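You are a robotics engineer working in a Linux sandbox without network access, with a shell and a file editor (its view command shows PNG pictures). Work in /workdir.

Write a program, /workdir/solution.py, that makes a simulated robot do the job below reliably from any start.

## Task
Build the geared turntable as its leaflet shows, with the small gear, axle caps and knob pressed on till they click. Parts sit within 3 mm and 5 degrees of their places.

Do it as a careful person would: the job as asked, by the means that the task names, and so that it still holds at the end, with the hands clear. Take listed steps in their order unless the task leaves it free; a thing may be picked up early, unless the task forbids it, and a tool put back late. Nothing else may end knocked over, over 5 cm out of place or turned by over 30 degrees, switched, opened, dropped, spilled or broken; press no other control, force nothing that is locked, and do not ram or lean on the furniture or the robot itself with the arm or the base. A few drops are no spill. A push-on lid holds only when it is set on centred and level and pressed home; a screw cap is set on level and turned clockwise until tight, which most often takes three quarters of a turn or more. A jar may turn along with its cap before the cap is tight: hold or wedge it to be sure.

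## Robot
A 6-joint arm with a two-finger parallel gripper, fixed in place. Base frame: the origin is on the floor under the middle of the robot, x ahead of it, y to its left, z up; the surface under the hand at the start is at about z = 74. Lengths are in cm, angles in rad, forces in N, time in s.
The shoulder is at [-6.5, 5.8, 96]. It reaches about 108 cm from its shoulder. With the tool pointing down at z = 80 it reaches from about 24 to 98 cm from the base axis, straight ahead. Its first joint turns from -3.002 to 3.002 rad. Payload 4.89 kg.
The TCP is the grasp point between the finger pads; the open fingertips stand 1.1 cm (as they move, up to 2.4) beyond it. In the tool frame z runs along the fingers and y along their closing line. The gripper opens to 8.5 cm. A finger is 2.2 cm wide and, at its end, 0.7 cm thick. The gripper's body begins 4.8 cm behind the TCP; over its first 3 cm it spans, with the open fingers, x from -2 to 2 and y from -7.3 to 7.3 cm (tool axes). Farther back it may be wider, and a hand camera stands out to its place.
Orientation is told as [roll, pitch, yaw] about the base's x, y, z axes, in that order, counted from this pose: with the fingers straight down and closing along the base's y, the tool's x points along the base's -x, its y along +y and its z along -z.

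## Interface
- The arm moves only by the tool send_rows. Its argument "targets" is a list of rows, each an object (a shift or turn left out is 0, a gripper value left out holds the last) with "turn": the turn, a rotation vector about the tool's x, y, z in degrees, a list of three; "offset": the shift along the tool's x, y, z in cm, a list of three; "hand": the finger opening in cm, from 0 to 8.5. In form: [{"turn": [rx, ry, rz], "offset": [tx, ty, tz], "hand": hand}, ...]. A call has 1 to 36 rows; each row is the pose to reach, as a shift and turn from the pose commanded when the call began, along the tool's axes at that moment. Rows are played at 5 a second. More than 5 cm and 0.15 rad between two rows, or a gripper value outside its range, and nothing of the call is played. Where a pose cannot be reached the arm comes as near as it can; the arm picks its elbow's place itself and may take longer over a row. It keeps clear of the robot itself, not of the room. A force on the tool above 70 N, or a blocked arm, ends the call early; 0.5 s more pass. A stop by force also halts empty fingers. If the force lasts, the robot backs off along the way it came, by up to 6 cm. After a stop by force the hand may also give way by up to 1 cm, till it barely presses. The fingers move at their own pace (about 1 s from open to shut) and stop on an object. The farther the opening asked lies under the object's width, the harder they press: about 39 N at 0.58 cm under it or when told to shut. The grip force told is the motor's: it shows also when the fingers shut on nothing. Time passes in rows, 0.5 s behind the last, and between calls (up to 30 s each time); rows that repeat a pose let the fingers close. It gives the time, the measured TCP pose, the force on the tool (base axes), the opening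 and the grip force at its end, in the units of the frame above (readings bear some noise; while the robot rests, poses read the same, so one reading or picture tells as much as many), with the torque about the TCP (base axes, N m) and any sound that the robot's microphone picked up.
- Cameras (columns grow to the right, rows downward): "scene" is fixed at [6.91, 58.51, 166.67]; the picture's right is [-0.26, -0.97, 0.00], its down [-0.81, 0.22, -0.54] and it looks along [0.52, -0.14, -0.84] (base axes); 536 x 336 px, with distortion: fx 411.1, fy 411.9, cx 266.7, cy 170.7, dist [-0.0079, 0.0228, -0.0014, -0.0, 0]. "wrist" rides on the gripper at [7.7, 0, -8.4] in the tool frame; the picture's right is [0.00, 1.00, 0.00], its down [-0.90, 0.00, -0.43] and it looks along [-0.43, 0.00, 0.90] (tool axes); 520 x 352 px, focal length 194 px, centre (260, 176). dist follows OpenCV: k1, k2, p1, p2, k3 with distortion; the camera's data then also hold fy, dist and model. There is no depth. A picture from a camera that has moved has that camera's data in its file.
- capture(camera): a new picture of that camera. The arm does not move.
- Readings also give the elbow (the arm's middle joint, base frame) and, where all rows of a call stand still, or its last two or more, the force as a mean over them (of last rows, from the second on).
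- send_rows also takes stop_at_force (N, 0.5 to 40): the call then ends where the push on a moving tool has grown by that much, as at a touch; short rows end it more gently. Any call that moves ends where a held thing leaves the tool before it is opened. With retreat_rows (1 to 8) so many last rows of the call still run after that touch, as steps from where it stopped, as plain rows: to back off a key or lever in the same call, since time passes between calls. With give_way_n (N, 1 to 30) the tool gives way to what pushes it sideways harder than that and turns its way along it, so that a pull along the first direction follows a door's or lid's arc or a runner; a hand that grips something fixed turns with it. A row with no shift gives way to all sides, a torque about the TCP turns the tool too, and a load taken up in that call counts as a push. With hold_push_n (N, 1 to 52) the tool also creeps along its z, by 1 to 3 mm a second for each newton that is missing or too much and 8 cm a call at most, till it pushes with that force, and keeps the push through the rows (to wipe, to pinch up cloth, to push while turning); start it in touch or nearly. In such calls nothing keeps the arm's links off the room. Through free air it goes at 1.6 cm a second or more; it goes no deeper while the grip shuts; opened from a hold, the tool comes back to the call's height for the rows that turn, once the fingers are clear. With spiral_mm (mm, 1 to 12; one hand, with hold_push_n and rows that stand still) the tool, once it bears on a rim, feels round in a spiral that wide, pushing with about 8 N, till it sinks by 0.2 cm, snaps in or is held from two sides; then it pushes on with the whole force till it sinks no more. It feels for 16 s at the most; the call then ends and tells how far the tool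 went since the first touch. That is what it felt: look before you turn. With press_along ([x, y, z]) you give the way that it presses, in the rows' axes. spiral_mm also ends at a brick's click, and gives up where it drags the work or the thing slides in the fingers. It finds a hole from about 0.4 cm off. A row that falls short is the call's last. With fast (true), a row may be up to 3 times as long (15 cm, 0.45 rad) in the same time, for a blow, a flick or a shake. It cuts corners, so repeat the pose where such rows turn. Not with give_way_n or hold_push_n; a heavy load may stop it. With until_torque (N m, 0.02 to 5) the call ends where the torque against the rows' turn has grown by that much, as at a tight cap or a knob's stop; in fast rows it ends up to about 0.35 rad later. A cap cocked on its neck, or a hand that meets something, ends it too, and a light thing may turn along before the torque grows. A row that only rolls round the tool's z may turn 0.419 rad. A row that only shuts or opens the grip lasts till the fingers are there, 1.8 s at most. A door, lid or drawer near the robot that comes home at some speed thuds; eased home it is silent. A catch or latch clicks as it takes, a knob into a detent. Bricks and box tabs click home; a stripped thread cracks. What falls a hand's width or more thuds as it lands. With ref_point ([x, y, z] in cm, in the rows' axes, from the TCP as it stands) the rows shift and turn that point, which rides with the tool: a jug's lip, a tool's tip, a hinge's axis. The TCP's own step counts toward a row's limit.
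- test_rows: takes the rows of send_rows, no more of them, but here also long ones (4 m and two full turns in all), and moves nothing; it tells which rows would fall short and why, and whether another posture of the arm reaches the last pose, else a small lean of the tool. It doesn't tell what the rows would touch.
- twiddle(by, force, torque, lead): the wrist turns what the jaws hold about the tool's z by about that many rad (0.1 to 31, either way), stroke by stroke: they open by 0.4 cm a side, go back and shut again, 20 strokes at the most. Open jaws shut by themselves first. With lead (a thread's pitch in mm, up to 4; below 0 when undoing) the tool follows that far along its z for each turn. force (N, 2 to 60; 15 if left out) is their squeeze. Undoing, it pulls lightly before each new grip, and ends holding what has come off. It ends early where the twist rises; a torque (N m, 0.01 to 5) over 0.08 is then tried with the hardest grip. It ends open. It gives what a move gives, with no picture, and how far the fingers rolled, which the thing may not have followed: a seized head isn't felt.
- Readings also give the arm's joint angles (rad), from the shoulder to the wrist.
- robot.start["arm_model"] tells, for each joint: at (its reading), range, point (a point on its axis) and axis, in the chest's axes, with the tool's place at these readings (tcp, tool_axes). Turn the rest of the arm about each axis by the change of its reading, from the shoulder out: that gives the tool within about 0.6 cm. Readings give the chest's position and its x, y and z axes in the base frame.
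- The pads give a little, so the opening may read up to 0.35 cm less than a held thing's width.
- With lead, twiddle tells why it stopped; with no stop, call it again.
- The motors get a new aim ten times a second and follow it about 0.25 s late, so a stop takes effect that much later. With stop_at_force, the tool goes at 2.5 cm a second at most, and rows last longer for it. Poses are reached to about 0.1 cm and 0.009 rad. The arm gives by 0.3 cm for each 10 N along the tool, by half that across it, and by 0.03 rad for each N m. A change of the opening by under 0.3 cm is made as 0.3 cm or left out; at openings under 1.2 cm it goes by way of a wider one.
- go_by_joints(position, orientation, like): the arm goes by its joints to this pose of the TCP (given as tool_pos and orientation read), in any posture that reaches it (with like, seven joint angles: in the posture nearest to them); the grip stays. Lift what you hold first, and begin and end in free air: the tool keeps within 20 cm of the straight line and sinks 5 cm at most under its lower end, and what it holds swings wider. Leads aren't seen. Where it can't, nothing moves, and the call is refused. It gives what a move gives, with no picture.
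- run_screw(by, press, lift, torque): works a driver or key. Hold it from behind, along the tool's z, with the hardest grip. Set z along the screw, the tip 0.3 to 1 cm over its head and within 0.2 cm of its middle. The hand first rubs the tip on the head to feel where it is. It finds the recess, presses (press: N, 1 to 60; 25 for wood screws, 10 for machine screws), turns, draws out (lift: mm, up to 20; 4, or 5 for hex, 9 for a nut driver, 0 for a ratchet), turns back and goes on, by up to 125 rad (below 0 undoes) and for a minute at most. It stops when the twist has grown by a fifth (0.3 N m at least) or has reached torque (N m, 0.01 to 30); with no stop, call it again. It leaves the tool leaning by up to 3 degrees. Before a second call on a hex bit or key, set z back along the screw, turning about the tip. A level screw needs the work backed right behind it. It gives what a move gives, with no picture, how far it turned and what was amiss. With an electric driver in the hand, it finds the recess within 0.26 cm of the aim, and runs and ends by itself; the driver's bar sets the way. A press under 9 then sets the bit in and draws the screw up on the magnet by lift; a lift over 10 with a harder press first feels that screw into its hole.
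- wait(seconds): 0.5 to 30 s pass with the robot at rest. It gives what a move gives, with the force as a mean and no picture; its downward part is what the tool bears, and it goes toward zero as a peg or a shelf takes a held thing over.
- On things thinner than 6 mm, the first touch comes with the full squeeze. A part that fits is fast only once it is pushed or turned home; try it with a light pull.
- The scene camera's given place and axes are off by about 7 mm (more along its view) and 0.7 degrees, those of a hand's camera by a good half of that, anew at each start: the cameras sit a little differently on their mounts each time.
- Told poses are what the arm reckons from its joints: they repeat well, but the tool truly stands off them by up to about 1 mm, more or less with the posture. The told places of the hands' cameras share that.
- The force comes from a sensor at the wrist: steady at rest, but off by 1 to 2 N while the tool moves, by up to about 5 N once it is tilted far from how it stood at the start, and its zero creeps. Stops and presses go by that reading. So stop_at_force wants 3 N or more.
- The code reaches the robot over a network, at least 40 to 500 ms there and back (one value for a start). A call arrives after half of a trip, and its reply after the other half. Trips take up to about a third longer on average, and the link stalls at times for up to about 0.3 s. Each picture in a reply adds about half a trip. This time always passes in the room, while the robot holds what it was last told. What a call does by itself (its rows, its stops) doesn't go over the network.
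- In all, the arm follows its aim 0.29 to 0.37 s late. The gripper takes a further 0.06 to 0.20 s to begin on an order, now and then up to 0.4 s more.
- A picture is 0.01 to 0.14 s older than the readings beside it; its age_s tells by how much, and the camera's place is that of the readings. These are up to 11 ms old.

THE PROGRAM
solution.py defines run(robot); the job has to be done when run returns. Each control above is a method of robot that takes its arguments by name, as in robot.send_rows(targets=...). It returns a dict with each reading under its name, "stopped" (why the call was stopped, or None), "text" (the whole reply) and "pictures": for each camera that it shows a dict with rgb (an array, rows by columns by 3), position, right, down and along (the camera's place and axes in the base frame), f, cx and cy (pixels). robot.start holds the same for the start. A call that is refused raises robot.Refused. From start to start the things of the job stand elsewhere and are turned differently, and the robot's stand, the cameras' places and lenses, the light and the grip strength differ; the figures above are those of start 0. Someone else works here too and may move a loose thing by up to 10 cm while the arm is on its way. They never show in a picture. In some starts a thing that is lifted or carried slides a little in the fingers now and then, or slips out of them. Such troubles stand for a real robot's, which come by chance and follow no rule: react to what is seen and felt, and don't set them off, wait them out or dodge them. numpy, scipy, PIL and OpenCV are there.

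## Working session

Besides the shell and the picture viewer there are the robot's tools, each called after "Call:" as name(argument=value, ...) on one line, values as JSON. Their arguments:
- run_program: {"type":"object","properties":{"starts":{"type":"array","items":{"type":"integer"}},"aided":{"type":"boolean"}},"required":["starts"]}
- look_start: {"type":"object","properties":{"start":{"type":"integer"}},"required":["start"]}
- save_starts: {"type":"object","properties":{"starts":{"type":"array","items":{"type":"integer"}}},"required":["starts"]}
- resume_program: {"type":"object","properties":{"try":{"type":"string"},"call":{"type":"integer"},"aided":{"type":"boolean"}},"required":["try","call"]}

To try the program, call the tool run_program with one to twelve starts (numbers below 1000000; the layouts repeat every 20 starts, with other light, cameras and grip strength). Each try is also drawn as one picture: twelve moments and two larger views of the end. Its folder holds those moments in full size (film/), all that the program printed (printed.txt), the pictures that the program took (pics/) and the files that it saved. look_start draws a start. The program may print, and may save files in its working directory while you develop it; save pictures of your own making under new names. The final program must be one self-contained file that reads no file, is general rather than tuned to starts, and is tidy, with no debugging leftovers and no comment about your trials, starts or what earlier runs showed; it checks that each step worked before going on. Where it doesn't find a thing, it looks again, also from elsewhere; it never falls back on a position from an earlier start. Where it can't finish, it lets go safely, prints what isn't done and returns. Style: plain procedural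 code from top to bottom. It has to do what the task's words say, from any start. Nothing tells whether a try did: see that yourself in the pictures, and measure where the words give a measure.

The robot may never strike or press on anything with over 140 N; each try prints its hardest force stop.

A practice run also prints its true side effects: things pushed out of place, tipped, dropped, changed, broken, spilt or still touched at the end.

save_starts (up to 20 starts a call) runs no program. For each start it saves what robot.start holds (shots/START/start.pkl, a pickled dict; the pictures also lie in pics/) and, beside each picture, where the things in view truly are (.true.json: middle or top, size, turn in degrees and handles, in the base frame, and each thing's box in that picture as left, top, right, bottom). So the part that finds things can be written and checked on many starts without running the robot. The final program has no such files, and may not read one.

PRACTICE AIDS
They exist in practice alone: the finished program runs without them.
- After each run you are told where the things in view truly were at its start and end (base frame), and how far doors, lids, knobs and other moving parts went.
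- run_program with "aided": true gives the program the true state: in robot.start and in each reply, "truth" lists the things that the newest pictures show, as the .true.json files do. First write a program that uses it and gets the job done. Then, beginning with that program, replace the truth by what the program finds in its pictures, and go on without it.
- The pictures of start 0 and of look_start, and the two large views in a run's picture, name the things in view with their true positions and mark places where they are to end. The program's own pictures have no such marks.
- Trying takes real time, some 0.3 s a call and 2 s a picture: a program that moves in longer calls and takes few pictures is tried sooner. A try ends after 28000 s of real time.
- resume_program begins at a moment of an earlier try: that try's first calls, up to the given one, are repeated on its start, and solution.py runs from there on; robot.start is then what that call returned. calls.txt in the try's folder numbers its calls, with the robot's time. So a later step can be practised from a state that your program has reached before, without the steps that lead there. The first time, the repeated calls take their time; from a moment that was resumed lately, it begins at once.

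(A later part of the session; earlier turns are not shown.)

```bash
cd /workdir && ls && cat mk.sh && wc -l src/* tmp/*.py && cat src/0_head.py
```

```text
__pycache__
mk.sh
pics
runs
shots
solution.py
src
start0
tmp
#!/bin/bash
# mk.sh [extra files]: build solution.py; "final" strips the lines marked #DBG
cd /workdir
if [ "$1" = final ]; then cat src/[0-9]_*.py | grep -v '#DBG' > solution.py
else cat src/[0-9]_*.py "$@" > solution.py; fi
python -m py_compile solution.py
   58 src/0_head.py
  408 src/1_vision.py
  118 src/2_motion.py
   44 tmp/cal1.py
   25 tmp/cal2.py
   28 tmp/cal3.py
   19 tmp/col.py
   13 tmp/data.py
   33 tmp/dbg.py
  233 tmp/exp1.py
  212 tmp/exp1lib.py
   38 tmp/exp1run.py
   15 tmp/exp2.py
   13 tmp/exp3.py
   12 tmp/exp4.py
   25 tmp/geo.py
   38 tmp/lib0.py
   24 tmp/lib1.py
   25 tmp/m1.py
   28 tmp/m2.py
    9 tmp/m3.py
   14 tmp/picks.py
    8 tmp/rv.py
    8 tmp/t2.py
   30 tmp/t3.py
    5 tmp/t4.py
   19 tmp/t5.py
   20 tmp/t_cal.py
   25 tmp/t_dims.py
   30 tmp/t_find.py
   26 tmp/t_fit.py
   13 tmp/t_ih.py
   11 tmp/t_ih2.py
   13 tmp/t_mask.py
   15 tmp/vis.py
 1655 total
"""Build the geared turntable in the order of its leaflet.

Knob and battery, small gear, three bearings, three planet gears, three axle caps, ring gear,
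platter, rocket. Lengths are in cm, angles in rad, forces in N.
"""
from types import SimpleNamespace

import cv2
import numpy as np
from scipy.spatial.transform import Rotation

# ---------------------------------------------------------------------------------------------
# The kit. Places on the base count from the middle of its printed circle, x toward the battery.
# ---------------------------------------------------------------------------------------------
TABLE = 74.0
DECK = TABLE + 3.6
BASE_CORNERS = np.array([[-8.0, -8.0], [15.0, -8.0], [15.0, 8.0], [-8.0, 8.0]])
BAY = np.array([11.8, 3.4])
KNOB_SHAFT = np.array([11.8, -4.6])
AXLE_ANGLES = np.radians([0, 120, 240])
AXLES = 3.75 * np.stack([np.cos(AXLE_ANGLES), np.sin(AXLE_ANGLES)], 1)
SUN_TEETH, PLANET_TEETH, RING_TEETH = 12, 18, 48

# Outer radius and height of each kind of part.
SIZE = {'knob': (1.2, 1.8), 'battery': (2.1, 4.0), 'sun': (1.7, 2.1), 'bearing': (1.1, 0.7),
        'planet': (2.45, 1.1), 'cap': (0.8, 1.0), 'ring': (7.2, 3.0), 'platter': (7.5, 2.6),
        'rocket': (1.5, 8.5)}

# ---------------------------------------------------------------------------------------------
# The hand.
# ---------------------------------------------------------------------------------------------
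OPEN = 8.5
CAMERA = np.array([7.7, 0.0, -8.4])
TOOL_DOWN = np.diag([-1.0, 1.0, -1.0])


def tip_length(opening):
    """How far the fingertips stand beyond the TCP."""
    return float(np.interp(opening, [0, 2, 3, 4, 5, 6, 7, 8.5],
                           [2.43, 2.43, 2.38, 2.28, 2.11, 1.92, 1.65, 1.1]))


def wrap(angle, period=2 * np.pi):
    return (angle + period / 2) % period - period / 2


def heading(angle):
    return np.array([np.cos(angle), np.sin(angle)])


def turned(points, yaw):
    """Points (2-D or 3-D) turned about the vertical."""
    out = np.array(points, float)
    c, s = np.cos(yaw), np.sin(yaw)
    out[..., :2] = out[..., :2] @ np.array([[c, s], [-s, c]])
    return out
```

```bash
cd /workdir && cat src/1_vision.py
```

```text
# ---------------------------------------------------------------------------------------------
# Cameras.
# ---------------------------------------------------------------------------------------------
def make_view(picture, mount=np.zeros(6), opening=None):
    """A picture as a pinhole view; a wrist picture comes with the opening of the fingers."""
    u, _, v = np.linalg.svd(np.stack([picture['right'], picture['down'], picture['along']], 1))
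    focal = np.array([picture['f'], picture.get('fy', picture['f'])])
    centre = np.array([picture['cx'], picture['cy']]) - 0.5
    rgb = np.asarray(picture['rgb'], np.float32)
    if picture.get('dist') is not None:
        lens = np.array([[focal[0], 0, centre[0]], [0, focal[1], centre[1]], [0, 0, 1]])
        rgb = cv2.undistort(rgb, lens, np.array(picture['dist'], float))
    view = SimpleNamespace(rgb=rgb, focal=focal, centre=centre, told_axes=u @ v,
                           told_origin=np.array(picture['position'], float),
                           free=np.ones(rgb.shape[:2], np.uint8))
    mount_camera(view, mount)
    if opening is not None:
        mask_hand(view, mount, opening)
    return view


def mount_camera(view, mount):
    """Correct the told camera pose by a shift and a turn in the camera's own axes."""
    view.origin = view.told_origin + view.told_axes @ mount[:3]
    view.axes = view.told_axes @ Rotation.from_rotvec(mount[3:6]).as_matrix()


def mask_hand(view, mount, opening):
    """Mark the pixels that the gripper covers."""
    in_tool = SimpleNamespace(focal=view.focal, centre=view.centre, told_origin=CAMERA,
                              told_axes=np.array([[0, -0.903, -0.43], [1, 0, 0], [0, -0.43, 0.903]]))
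    mount_camera(in_tool, mount)
    gap, tip = opening / 2, tip_length(opening)
    sections = [[(1.15, gap, gap + 0.9, tip + 0.1), (1.15, gap, gap + 1.6, tip - 1.9),
                 (1.15, gap, gap + 1.6, tip - 4.0)],
                [(1.9, gap + 0.3, gap + 3.2, tip - 4.0), (2.0, 0.6, 7.3, -7.5)],
                [(2.2, 0.0, 4.0, -5.4), (3.8, 0.0, 4.0, -8.0)]]
    for side in (-1, 1):
        for solid in sections:
            corners = [(x, side * y, z) for half, near, far, z in solid
                       for x in (-half, half) for y in (near, far)]
            paint(view.free, project(in_tool, np.array(corners)), 0)


def paint(image, pixels, value):
    """Fill the convex hull of some pixels."""
    hull = cv2.convexHull(np.round(np.clip(pixels, -5000, 5000)).astype(np.int32))
    cv2.fillConvexPoly(image, hull, value)


def project(view, points):
    local = (points - view.origin) @ view.axes
    return local[..., :2] / np.maximum(local[..., 2:], 0.5) * view.focal + view.centre


def sample(image, pixels, how=cv2.INTER_LINEAR):
    """Values of an image at an array of pixels; zero outside it."""
    flat = pixels.reshape(-1, pixels.shape[-2], 2).astype(np.float32)
    values = cv2.remap(image, flat, None, how)
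    return values.reshape(pixels.shape[:-1] + image.shape[2:])


def in_sight(view, points):
    inner = cv2.erode(view.free, np.ones((3, 3), np.uint8), borderValue=0)
    return sample(inner, project(view, np.atleast_2d(points)), cv2.INTER_NEAREST) > 0


# ---------------------------------------------------------------------------------------------
# Shapes: edge points with their outward normals. The tone of an edge tells whether its inner
# side is the lighter or the darker one, or that any change of colour will do.
# ---------------------------------------------------------------------------------------------
LIGHT, DARK, ANY = 1, -1, 0
GOOD_FIT = 0.55


def outline(points, normals, z, tone, side):
    """Edge points; side 1 keeps those that face the camera, -1 those that face away."""
    return np.column_stack([points, np.full(len(points), z), normals,
                            np.tile([tone, side], (len(points), 1))])


def circle(radius, z, count=36, tone=ANY, side=0):
    normals = heading(np.arange(count) * 2 * np.pi / count).T
    return outline(radius * normals, normals, z, tone, side)


def polygon(corners, z, spacing, side=0):
    pieces = []
    for a, b in zip(corners, np.roll(corners, -1, 0)):
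        length = np.linalg.norm(b - a)
        steps = np.arange(spacing, length - spacing / 2, spacing)[:, None] / length
        normal = np.array([b[1] - a[1], a[0] - b[0]]) / length
        pieces.append(outline(a + steps * (b - a), np.tile(normal, (len(steps), 1)), z, ANY, side))
    return np.vstack(pieces)


def square(width):
    return np.array([[-1, -1], [1, -1], [1, 1], [-1, 1]]) * width / 2


def toothed(teeth, root, tip, z, side=0):
    """The edge of a spur gear that has a tooth on its x axis."""
    gap = heading(np.pi / teeth)
    points, normals = [(tip - 0.02, 0), root * gap], [(1, 0), gap]
    for depth, half, slope in ((0.12, 0.125, 0.45), (0.24, 0.17, 0.25), (0.36, 0.19, 0.05)):
        for sign in (-1, 1):
            points.append((tip - depth, sign * half))
            normals.append((np.sin(slope), sign * np.cos(slope)))
    angles = np.arange(teeth) * 2 * np.pi / teeth
    return np.vstack([outline(turned(points, a), turned(normals, a), z, ANY, side) for a in angles])


def shape(outlines, period=None, solids=()):
    """period: the turn after which it looks the same.

    solids: (teeth, root radius, tip radius, top) of the bodies that may hide its edges.
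    """
    return SimpleNamespace(edges=np.vstack(outlines), period=period, solids=solids,
                           sizes=[len(o) for o in outlines],  #DBG
                           )


BASE_RIM = [polygon(BASE_CORNERS * 0.997, 0, 0.5, side=-1),
            polygon(BASE_CORNERS, TABLE - DECK, 1.0, side=1)]
SHAPES = {
    'base': shape(BASE_RIM + [circle(7.43, 0, 90, LIGHT), circle(7.22, 0, 90, DARK)], 2 * np.pi),
    'covered base': shape(BASE_RIM, 2 * np.pi),
    'knob': shape([circle(1.16, 1.8, 36, DARK, -1), circle(1.0, 1.82, 36, LIGHT),
                   circle(1.16, 0.0, 36, DARK, 1)]),
    'battery': shape([polygon(square(2.98), 4.0, 0.3, side=-1), polygon(square(2.4), 4.0, 0.2),
                      polygon(square(2.96), 0.05, 0.3, side=1)], np.pi / 2),
    'sun': shape([toothed(SUN_TEETH, 1.17, 1.7, 1.2), toothed(SUN_TEETH, 1.17, 1.7, 0.0, side=1),
                  circle(0.9, 2.1, 48)], 2 * np.pi / SUN_TEETH,
                 [(SUN_TEETH, 1.17, 1.7, 1.2), (1, 0.95, 0.95, 2.1)]),
    'bearing': shape([circle(0.88, 0.7, 36, DARK), circle(0.59, 0.7, 28, LIGHT), circle(0.4, 0.7, 16)]),
    'planet': shape([toothed(PLANET_TEETH, 1.93, 2.45, 1.1), toothed(PLANET_TEETH, 1.93, 2.45, 0.0, side=1),
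                     circle(0.47, 1.1, 24)], 2 * np.pi / PLANET_TEETH,
                    [(PLANET_TEETH, 1.93, 2.45, 1.1)]),
    'cap': shape([circle(0.77, 0.99, 48, side=-1), circle(0.77, 0.0, 48, side=1)]),
    'ring': shape([circle(7.17, 2.92, 120, side=-1), circle(7.19, 0.0, 120, side=1),
                   circle(6.45, 3.0, 120)]),
    'platter': shape([circle(7.06, 1.15, 120, DARK), circle(2.6, 1.15, 48, LIGHT)],
                     solids=[(1, 2.3, 2.3, 2.6)]),
    'rocket': shape([circle(1.47, 0.0, 48, side=1), circle(1.08, 6.15, 48, side=1)]),
}


def posed_edges(view, model, pose):
    """The edges of a shape at pose (x, y, z, yaw) that the view shows, with normals in pixels."""
    local = model.edges[:, :3]
    points = turned(local, pose[3]) + pose[:3]
    to_camera = turned(view.origin - points, -pose[3])
    facing = np.sum(model.edges[:, 3:5] * to_camera[:, :2], 1)
    keep = (model.edges[:, 6] * facing >= 0) & in_sight(view, points)
    for teeth, root, tip, top in model.solids:
        rise = (top - local[:, 2]) / to_camera[:, 2]
        for share in (0.25, 0.5, 0.75, 1.0):
            x, y = (local[:, :2] + (share * rise)[:, None] * to_camera[:, :2]).T
            aside = tip * np.abs(wrap(np.arctan2(y, x), 2 * np.pi / teeth))
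            keep &= (rise < 1e-3) | (np.hypot(x, y) > np.interp(aside, [0.08, 0.25], [tip, root]) - 0.03)
    tangents = turned(model.edges[:, [4, 3, 2]] * [-1, 1, 0], pose[3])
    along = project(view, points + 0.01 * tangents) - project(view, points)
    along /= np.linalg.norm(along, axis=1, keepdims=True) + 1e-9
    return SimpleNamespace(local=local[keep], points=points[keep], tone=model.edges[keep, 5],
                           along=along[keep], across=along[keep, ::-1] * [-1, 1],
                           index=np.nonzero(keep)[0],  #DBG
                           )


def contrast(view, pixels, step, tone, how=cv2.INTER_LINEAR):
    """How much the colour changes over a step to both sides of some pixels."""
    change = sample(view.rgb, pixels - step, how) - sample(view.rgb, pixels + step, how)
    return np.where(tone == ANY, np.sqrt(np.mean(change ** 2, -1)), tone * change.mean(-1))


def trace_edges(view, model, pose):
    """Find each edge of a posed shape in the picture, within two pixels."""
    edges = posed_edges(view, model, pose)
    edges.found, edges.clear = project(view, edges.points), np.zeros(len(edges.points), bool)
    edges.glare = np.zeros(len(edges.points))
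    if len(edges.points):
        steps = np.arange(-2, 2.01, 0.125)
        pixels = edges.found + steps[:, None, None] * edges.across
        profile = contrast(view, pixels, 0.7 * edges.across, edges.tone, cv2.INTER_CUBIC)
        peak = profile.argmax(0)
        edges.found = edges.found + steps[peak, None] * edges.across
        edges.clear = (peak > 0) & (peak < len(steps) - 1) & (profile.max(0) > 4)
        inner, outer = (sample(view.rgb, edges.found + way * edges.across) for way in (-1, 1))
        edges.glare = np.tanh((inner - outer).mean(1) / 20)
    return edges


def misfit(view, edges, pose, bloom):
    """Pixels between the posed edges and where they were found; light spreads by bloom pixels."""
    pixels = project(view, turned(edges.local, pose[3]) + pose[:3])
    return np.sum((pixels - edges.found) * edges.across, 1) + bloom * edges.glare


def solve(residuals, spreads):
    """Robust least squares for small corrections, each expected to lie within its spread."""
    x, spreads = np.zeros(len(spreads)), np.array(spreads, float)
    for scale in (10.0, 1.5, 0.7, 0.4, 0.3, 0.3):
        gaps = residuals(x * spreads)
        slopes = np.stack([residuals((x + d) * spreads) - gaps for d in 1e-4 * np.eye(len(x))], 1) / 1e-4
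        weighted = slopes.T / (1 + (gaps / scale) ** 2)
        x -= np.linalg.solve(weighted @ slopes + 0.3 * np.eye(len(x)), weighted @ gaps + 0.3 * x)
    return x * spreads


def fit_shape(view, name, guess, reach=0.5, swing=np.pi, free_z=False):
    """Fit a shape near the pose guess; gives the pose and the share of its edges that agree."""
    model, guess = SHAPES[name], np.array(guess, float)
    pixel = np.linalg.norm(guess[:3] - view.origin) / view.focal[0]
    step = max(0.8 * pixel, reach / 20)
    ticks = step * np.arange(-np.ceil(reach / step), np.ceil(reach / step) + 1)
    shifts = np.array([(x, y, 0) for x in ticks for y in ticks])
    turns = [0.0]
    if model.period:
        span = min(swing, model.period / 2)
        radius = np.linalg.norm(model.edges[:, :2], axis=1).max()
        turns = np.linspace(-span, span, 2 * int(span * radius / step / 1.5) + 1)
    best, pose = -np.inf, guess
    for turn in turns:
        edges = posed_edges(view, model, guess + [0, 0, 0, turn])
        if len(edges.points) < 0.15 * len(model.edges):
            continue
        pixels = project(view, edges.points + shifts[:, None])
        half = max(0.8, 0.6 * step / pixel)
        across = contrast(view, pixels, half * edges.across, edges.tone)
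        along = contrast(view, pixels, half * edges.along, ANY)
        scores = ((across - along) / (np.abs(across) + along + 15)).mean(1)
        if scores.max() > best:
            best, pose = scores.max(), guess + np.append(shifts[scores.argmax()], turn)
    spreads = [1.0, 1.0, 1.0 * free_z, 0.5 * (model.period is not None), 0.3]
    for _ in range(3):
        edges = trace_edges(view, model, pose)
        if edges.clear.sum() < 0.1 * len(model.edges):
            return pose, 0.0
        x = solve(lambda x: misfit(view, edges, pose + x[:4], x[4])[edges.clear], spreads)
        pose = pose + x[:4]
    return pose, float(np.mean(edges.clear & (np.abs(misfit(view, edges, pose, x[4])) < 0.55)))


def ring_phase(view, pose):
    """The direction of one of the ring's teeth."""
    angles = np.arange(RING_TEETH * 12) * 2 * np.pi / (RING_TEETH * 12)
    radii = np.array([5.95, 6.05, 6.15])
    flat = pose[:2] + radii[:, None, None] * heading(angles).T
    points = np.dstack([flat, np.full(flat.shape[:2], pose[2] + 1.15)])
    blue = (sample(view.rgb, project(view, points), cv2.INTER_CUBIC) @ [-0.5, 0.0, 0.7]).mean(0)
    waves = ((blue - np.convolve(np.tile(blue, 3), np.ones(12) / 12, 'same')[len(blue):-len(blue)])
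             * np.exp(1j * RING_TEETH * angles)).reshape(RING_TEETH, 12).sum(1)
    shown = in_sight(view, points[1]).reshape(RING_TEETH, 12).all(1)
    shown &= np.roll(shown, 1) & np.roll(shown, -1)
    total = np.sum((waves / (np.abs(waves) + 10))[shown])
    return float(np.angle(total) / RING_TEETH)


def calibrate_mount(sightings):
    """The wrist camera's mounting error and the base's pose, from (view, edges, pose) of the base.

    Also gives the misfit in pixels of the view that agrees least.
    """
    start = np.array([*sightings[-1][2][:2], DECK, sightings[-1][2][3]])

    def gaps(x):
        for view, edges, _ in sightings:
            mount_camera(view, x[:6])
            yield misfit(view, edges, start + x[6:10], x[10])[edges.clear]

    x = solve(lambda x: np.concatenate(list(gaps(x))), [0.2] * 3 + [0.004] * 3 + [5, 5, 0, 1, 0.3])
    return x[:6], start + x[6:10], max(np.median(np.abs(g)) for g in gaps(x))


# ---------------------------------------------------------------------------------------------
# Finding things anywhere in a picture, by their colours against the wood.
# ---------------------------------------------------------------------------------------------
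CELL = 0.25
# For kinds that look alike: (colour, inner radius, outer radius, height, share that has the colour).
PATTERNS = {
    ('ring',): [('blue', 6.4, 7.2, 2.4, 0.6), ('not blue', 0, 4.5, 1.0, 0.85), ('wood', 8.5, 10, 1.5, 0.4)],
    ('platter',): [('dark', 4.0, 6.7, 1.1, 0.7), ('pale', 1.6, 2.3, 2.2, 0.6), ('wood', 8, 9.5, 0.8, 0.5)],
    ('rocket',): [('red', 0, 0.7, 7.1, 0.8), ('plain', 0, 0.8, 4.6, 0.7), ('dark', 0, 1.4, 0.4, 0.35),
                  ('wood', 2.6, 3.6, 0.5, 0.45)],
    ('battery',): [('green', 0, 1.9, 2.6, 0.4), ('not wood', 0, 1.5, 2.2, 0.9), ('wood', 3.4, 4.4, 2.0, 0.45)],
    ('planet',): [('red', 0.7, 2.0, 0.9, 0.85), ('wood', 3.0, 4.0, 0.6, 0.55)],
    ('sun',): [('yellow', 0, 1.5, 1.0, 0.6), ('wood', 2.4, 3.4, 1.0, 0.55)],
    ('cap',): [('red', 0, 0.7, 0.5, 0.8), ('wood', 1.5, 2.3, 0.5, 0.65)],
    ('knob', 'bearing'): [('grey', 0, 1.0, 0.7, 0.7), ('wood', 2.0, 2.8, 0.7, 0.7)],
}


def colour_maps(view):
    """Sort the pixels by their colour relative to the wood around them."""
    logs = np.log(view.rgb.clip(0, 255) + 6)
    tone = np.dstack([logs[..., 0] - logs[..., 1], logs[..., 1] - logs[..., 2], logs[..., 1]])
    a, b, light = tone.transpose(2, 0, 1)
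    wood = (a > 0.0) & (a < 0.32) & (b > 0.13) & (b < 0.6) & (light > 4.3) & (view.free > 0)
    usual = np.median(tone[wood], 0) if wood.sum() > 500 else np.array([0.11, 0.22, 5.1])
    local = usual
    for _ in range(3):
        a, b, light = (tone - local).transpose(2, 0, 1)
        wood = (np.abs(a) < 0.09) & (b > -0.09) & (b < 0.2) & (light > -0.75) & (view.free > 0)
        weight = cv2.blur(wood.astype(np.float32), (41, 41))[..., None]
        local = (cv2.blur(tone * wood[..., None], (41, 41)) + 0.02 * usual) / (weight + 0.02)
    a, b, light = (tone - usual).transpose(2, 0, 1)
    maps = {'red': a > 0.24, 'yellow': (b > 0.3) & (np.abs(a) < 0.24) & (light > -1.2),
            'green': (a < -0.3) & (b > -0.1), 'blue': (b < -0.48) & (a < -0.1)}
    plain = ~(maps['red'] | maps['yellow'] | maps['green'] | maps['blue'])
    maps.update({'wood': wood, 'not wood': ~wood, 'not blue': ~maps['blue'], 'plain': plain,
                 'grey': plain & ~wood, 'dark': (light < -0.45) & ~wood & ~maps['blue'],
                 'pale': plain & (light > -0.4)})
    return {name: (mask & (view.free > 0)).astype(np.float32) for name, mask in maps.items()}


def table_grid(view, cell):
    """Points of the table plane within the arm's range, around where the camera looks."""
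    height = view.origin[2] - TABLE
    middle = view.origin[:2] + view.axes[:2, 2] * height / max(-view.axes[2, 2], 0.3)
    low = np.maximum(middle - 1.8 * height, [-40, -112])
    high = np.minimum(middle + 1.8 * height, [112, 112])
    x, y = np.meshgrid(np.arange(low[0], high[0], cell), np.arange(low[1], high[1], cell))
    return np.dstack([x, y, np.full(x.shape, TABLE)])


def body_points(kind, pose, margin=0.0):
    """Points on a cylinder around a part."""
    radius, height = SIZE[kind]
    rim = pose[:2] + (radius + margin) * heading(np.linspace(0, 2 * np.pi, 24)).T
    return np.vstack([np.column_stack([rim, np.full(24, pose[2] + z)]) for z in (0, height)])


def base_points(base, margin=0.0):
    corners = BASE_CORNERS + margin * np.sign(BASE_CORNERS)
    corners = turned(corners, base[3]) + base[:2]
    return np.vstack([np.column_stack([corners, np.full(4, z)]) for z in (TABLE, DECK)])


def find_base(view, name='base'):
    """Search the whole picture for the base; gives its pose and the quality of the fit."""
    cell = 0.5
    grid = table_grid(view, cell) + [0, 0, 2.5]
    pixels = project(view, grid)
    maps = colour_maps(view)
    solid = sample(maps['not wood'] - maps['wood'], pixels)
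    ticks = np.arange(-17, 17.1, cell)
    around = np.dstack(np.meshgrid(ticks, ticks))
    angles = np.arange(0, np.pi, np.pi / 24)
    scores = []
    for angle in angles:
        outside = (np.abs(turned(around, -angle)) - [11.5, 8]).max(2)
        inner, border = outside < 0, (outside > 1) & (outside < 3)
        scores.append(cv2.filter2D(solid, -1, inner / inner.sum() - border / border.sum()))
    score, which = np.max(scores, 0), np.argmax(scores, 0)
    best = (None, 0.0)
    for _ in range(3):
        peak = np.unravel_index(score.argmax(), score.shape)
        if score[peak] < 0.8 or best[1] > 0.7:
            break
        for yaw in angles[which[peak]] + np.array([0, np.pi]):
            pose = np.array([*(grid[peak][:2] - 3.5 * heading(yaw)), DECK, yaw])
            pose, _ = fit_shape(view, name, pose, reach=2.5, swing=0.15)
            best = max(best, fit_shape(view, name, pose, swing=0.02), key=lambda fit: fit[1])
        score[np.linalg.norm(grid - grid[peak], axis=2) < 6] = 0
    return best


def pattern_score(view, grid, maps, unexplained, pattern):
    """How well the table around each grid point shows a pattern; zero where it doesn't."""
    least, total = np.inf, 0.0
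    for colour, inner, outer, z, share in pattern:
        ticks = CELL * np.arange(-int(outer / CELL), int(outer / CELL) + 1)
        radius = np.hypot(*np.meshgrid(ticks, ticks))
        kernel = ((radius >= inner) & (radius <= outer)).astype(np.float32)
        kernel /= kernel.sum()
        pixels = project(view, grid + [0, 0, z])
        shown = cv2.filter2D(sample(unexplained, pixels), -1, kernel)
        has = cv2.filter2D(sample(maps[colour] * unexplained, pixels), -1, kernel)
        has /= np.maximum(shown, 0.6 if colour == 'wood' or outer > 3 else 0.85)
        least, total = np.minimum(least, has / share), total + has
    return np.where(least > 0.85, total, 0)


def find_parts(view):
    """The loose parts that stand on the table in this view, as (kind, pose)."""
    maps = colour_maps(view)
    unexplained = cv2.erode(view.free, np.ones((5, 5), np.uint8)).astype(np.float32)
    grid = table_grid(view, CELL)
    to_camera = view.origin - grid
    usable = np.linalg.norm(to_camera[..., :2], axis=2) < 1.5 * to_camera[..., 2]
    found = []
    for kinds, pattern in PATTERNS.items():
        score = pattern_score(view, grid, maps, unexplained, pattern) * usable
        for _ in range(10):
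            peak = np.unravel_index(score.argmax(), score.shape)
            if score[peak] <= 0:
                break
            near = np.linalg.norm(grid - grid[peak], axis=2) < 1.5 * SIZE[kinds[0]][0]
            guess = [*grid[near & (score > 0.97 * score[peak])].mean(0), 0.0]
            score[near] = 0
            fits = {kind: fit_shape(view, kind, guess, reach=1.2) for kind in kinds}
            kind = max(fits, key=lambda k: fits[k][1])
            pose, quality = fits[kind]
            log_candidate(kind, pose, quality)  #DBG
            if quality > GOOD_FIT:
                found.append((kind, pose))
                paint(unexplained, project(view, body_points(kind, pose, 0.2)), 0)
    return found
```

```bash
cd /workdir && cat src/2_motion.py && cat tmp/dbg.py
```

```text
# ---------------------------------------------------------------------------------------------
# Moving the arm. The tool's orientation is a yaw about the vertical and an outward lean.
# ---------------------------------------------------------------------------------------------
SWIVEL = np.array([6.0, 0.0])
CRUISE = TABLE + 9.7
arm = SimpleNamespace(robot=None, reply=None, pos=None, rot=None, yaw=0.0, lean=0.0, opening=OPEN,
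                      mount=np.zeros(6), held=None)


def note(reply):
    """Take over the readings of a reply."""
    arm.reply = reply
    arm.pos = np.array(reply['tool_pos'], float)
    arm.rot = Rotation.from_euler('xyz', reply['orientation']).as_matrix() @ TOOL_DOWN
    by_joints = reply['joint angles'][0] - reply['joint angles'][-1]
    arm.yaw = by_joints + wrap(reply['orientation'][2] - by_joints)
    arm.lean = -reply['orientation'][1]
    arm.opening = reply['grip_width']
    log_reply(reply)  #DBG
    return reply


def tool_axes(yaw, lean=0.0):
    return Rotation.from_euler('yz', [-lean, yaw]).as_matrix() @ TOOL_DOWN


def azimuth(xy):
    return float(np.arctan2(xy[1] - SWIVEL[1], xy[0] - SWIVEL[0]))


def within_reach(pos, yaw, lean):
    """Whether the elbow stays well bent at this pose."""
    wrist = pos - 24.2 * tool_axes(yaw, lean)[:, 2]
    out = np.sqrt(max(np.sum((wrist[:2] - SWIVEL) ** 2) - 13.3 ** 2, 0.0)) - 10.0
    return 15.0 < out and np.hypot(out, wrist[2] - 96.0) < 79.3


def row(shift=(0, 0, 0), rot=None):
    """A row for a shift in base axes and for new tool axes."""
    turn = Rotation.from_matrix(arm.rot.T @ (arm.rot if rot is None else rot))
    return {'offset': (arm.rot.T @ shift).tolist(), 'turn': np.degrees(turn.as_rotvec()).tolist()}


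def send(rows, **options):
    return note(arm.robot.send_rows(targets=rows, **options))


def move(pos, yaw=None, lean=None, hand=None, stride=3.0, **options):
    """Go straight to a pose, easing in and out; the last row lets the arm settle."""
    yaw = arm.yaw if yaw is None else yaw
    lean = arm.lean if lean is None else lean
    if abs(yaw - arm.yaw) > 2.6:
        move((arm.pos + pos) / 2, (arm.yaw + yaw) / 2, (arm.lean + lean) / 2, hand, stride, **options)
    shift = np.array(pos, float) - arm.pos
    count = max(np.linalg.norm(shift) / stride, np.hypot(yaw - arm.yaw, lean - arm.lean) / 0.09)
    count = int(np.clip(np.ceil(count), 1, 35))
    steps = np.minimum(np.arange(1, count + 2) / count, 1.0)
    rows = [row(s * shift, tool_axes(arm.yaw + s * (yaw - arm.yaw), arm.lean + s * (lean - arm.lean)))
            for s in steps ** 2 * (3 - 2 * steps)]
    if hand is not None:
        rows[0]['hand'] = float(hand)
    return send(rows, **options)


def shift_by(shift, stride=3.0, **options):
    """Shift the tool without turning it."""
    count = int(np.clip(np.ceil(np.linalg.norm(shift) / stride), 1, 36))
    return send([row(np.array(shift, float) * (i + 1) / count) for i in range(count)], **options)


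def set_hand(opening):
    return send([{'hand': float(np.clip(opening, 0, OPEN))}])


def lowest_drop():
    """How far the fingertips, or the foot of what they hold, hang below the TCP."""
    return max(2.5, -(arm.rot @ arm.held.offset)[2] if arm.held else 0.0)


def rise():
    """Go straight up until everything on the table is cleared."""
    if arm.pos[2] < CRUISE + lowest_drop() - 0.3:
        move([*arm.pos[:2], CRUISE + lowest_drop()], stride=2.0)


def travel(pos, yaw, lean=0.0, hand=None):
    """Go to a pose at cruising height or above."""
    rise()
    return move(pos, yaw, lean, hand)


def look():
    """A wrist view, with the hand and what it holds masked out."""
    picture = arm.robot.capture(camera='wrist')['pictures']['wrist']
    picture['position'] = arm.pos + arm.rot @ CAMERA
    log_picture(picture)  #DBG
    return make_view(picture, arm.mount, arm.opening)


def hand_points(opening):
    """Points on the parts of the hand that come lowest, in the tool frame."""
    gap, tip = opening / 2, tip_length(opening)
    across = np.linspace(-1, 1, 5)
    outer = [(1.1, gap, tip), (1.1, gap + 0.75, tip), (1.1, gap + 1.2, tip - 1.0),
             (1.1, gap + 1.6, tip - 1.9), (1.4, gap + 1.9, tip - 3.4), (1.9, gap + 3.0, tip - 4.3),
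             (2.0, 7.3, -5.5), (2.2, 3.5, -4.8), (2.2, 0.0, -4.8)]
    points = [(half * x, side * y, z) for half, y, z in outer for x in across for side in (-1, 1)]
    points += [(x, 2.4 * y, z) for x, z in ((4.0, -7.5), (6.0, -7.3), (9.8, -7.0)) for y in across]
    return np.array(points)


def clearance(pos, yaw, lean, opening, obstacles):
    """The hand's least distance from upright cylinders given as (x, y, radius, top)."""
    points = pos + hand_points(opening) @ tool_axes(yaw, lean).T
    aside = np.linalg.norm(points[:, None, :2] - obstacles[:, :2], axis=2) - obstacles[:, 2]
    return float(np.maximum(aside, points[:, 2:] - obstacles[:, 3]).min())


import pickle, sys
np.set_printoptions(precision=3, suppress=True, linewidth=220)
DBG = SimpleNamespace(n=0, verbose=False, calls=0, file=None)


def dbg(*a):
    if DBG.file is None:
        DBG.file = open('log.txt', 'w')
    print(*a, file=DBG.file, flush=True)


def log_reply(r):
    DBG.calls += 1
    if 'truth' in r:
        DBG.truth = r['truth']
    extra = {k: (v[:110] if isinstance(v, str) else v) for k, v in r.items() if v and k not in (
        't', 'tool_pos', 'orientation', 'force', 'wrist_torque', 'grip_width', 'grip_force', 'joint angles', 'elbow',
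        "joints allow a turn about the tool's z of", 'chest position', 'chest axes', 'truth', 'pictures', 'text', 'arm_model')
        and not k.startswith('stopped in')}
    dbg('   .', r['t'], r['tool_pos'], r['orientation'], 'F', r['force'], 'T', r['wrist_torque'], 'w', r['grip_width'], r['grip_force'], extra or '')


def log_picture(p):
    DBG.n += 1
    DBG.calls += 1
    pickle.dump(dict(picture=p, mount=arm.mount, opening=arm.opening, pos=arm.pos, rot=arm.rot, held=arm.held and dict(vars(arm.held))), open(f'p{DBG.n:03d}.pkl', 'wb'))
    dbg('   picture', DBG.n, 'call', DBG.calls - 1)


def log_candidate(kind, pose, quality):
    DBG.cands = getattr(DBG, 'cands', []) + [(kind, pose, quality)]
```

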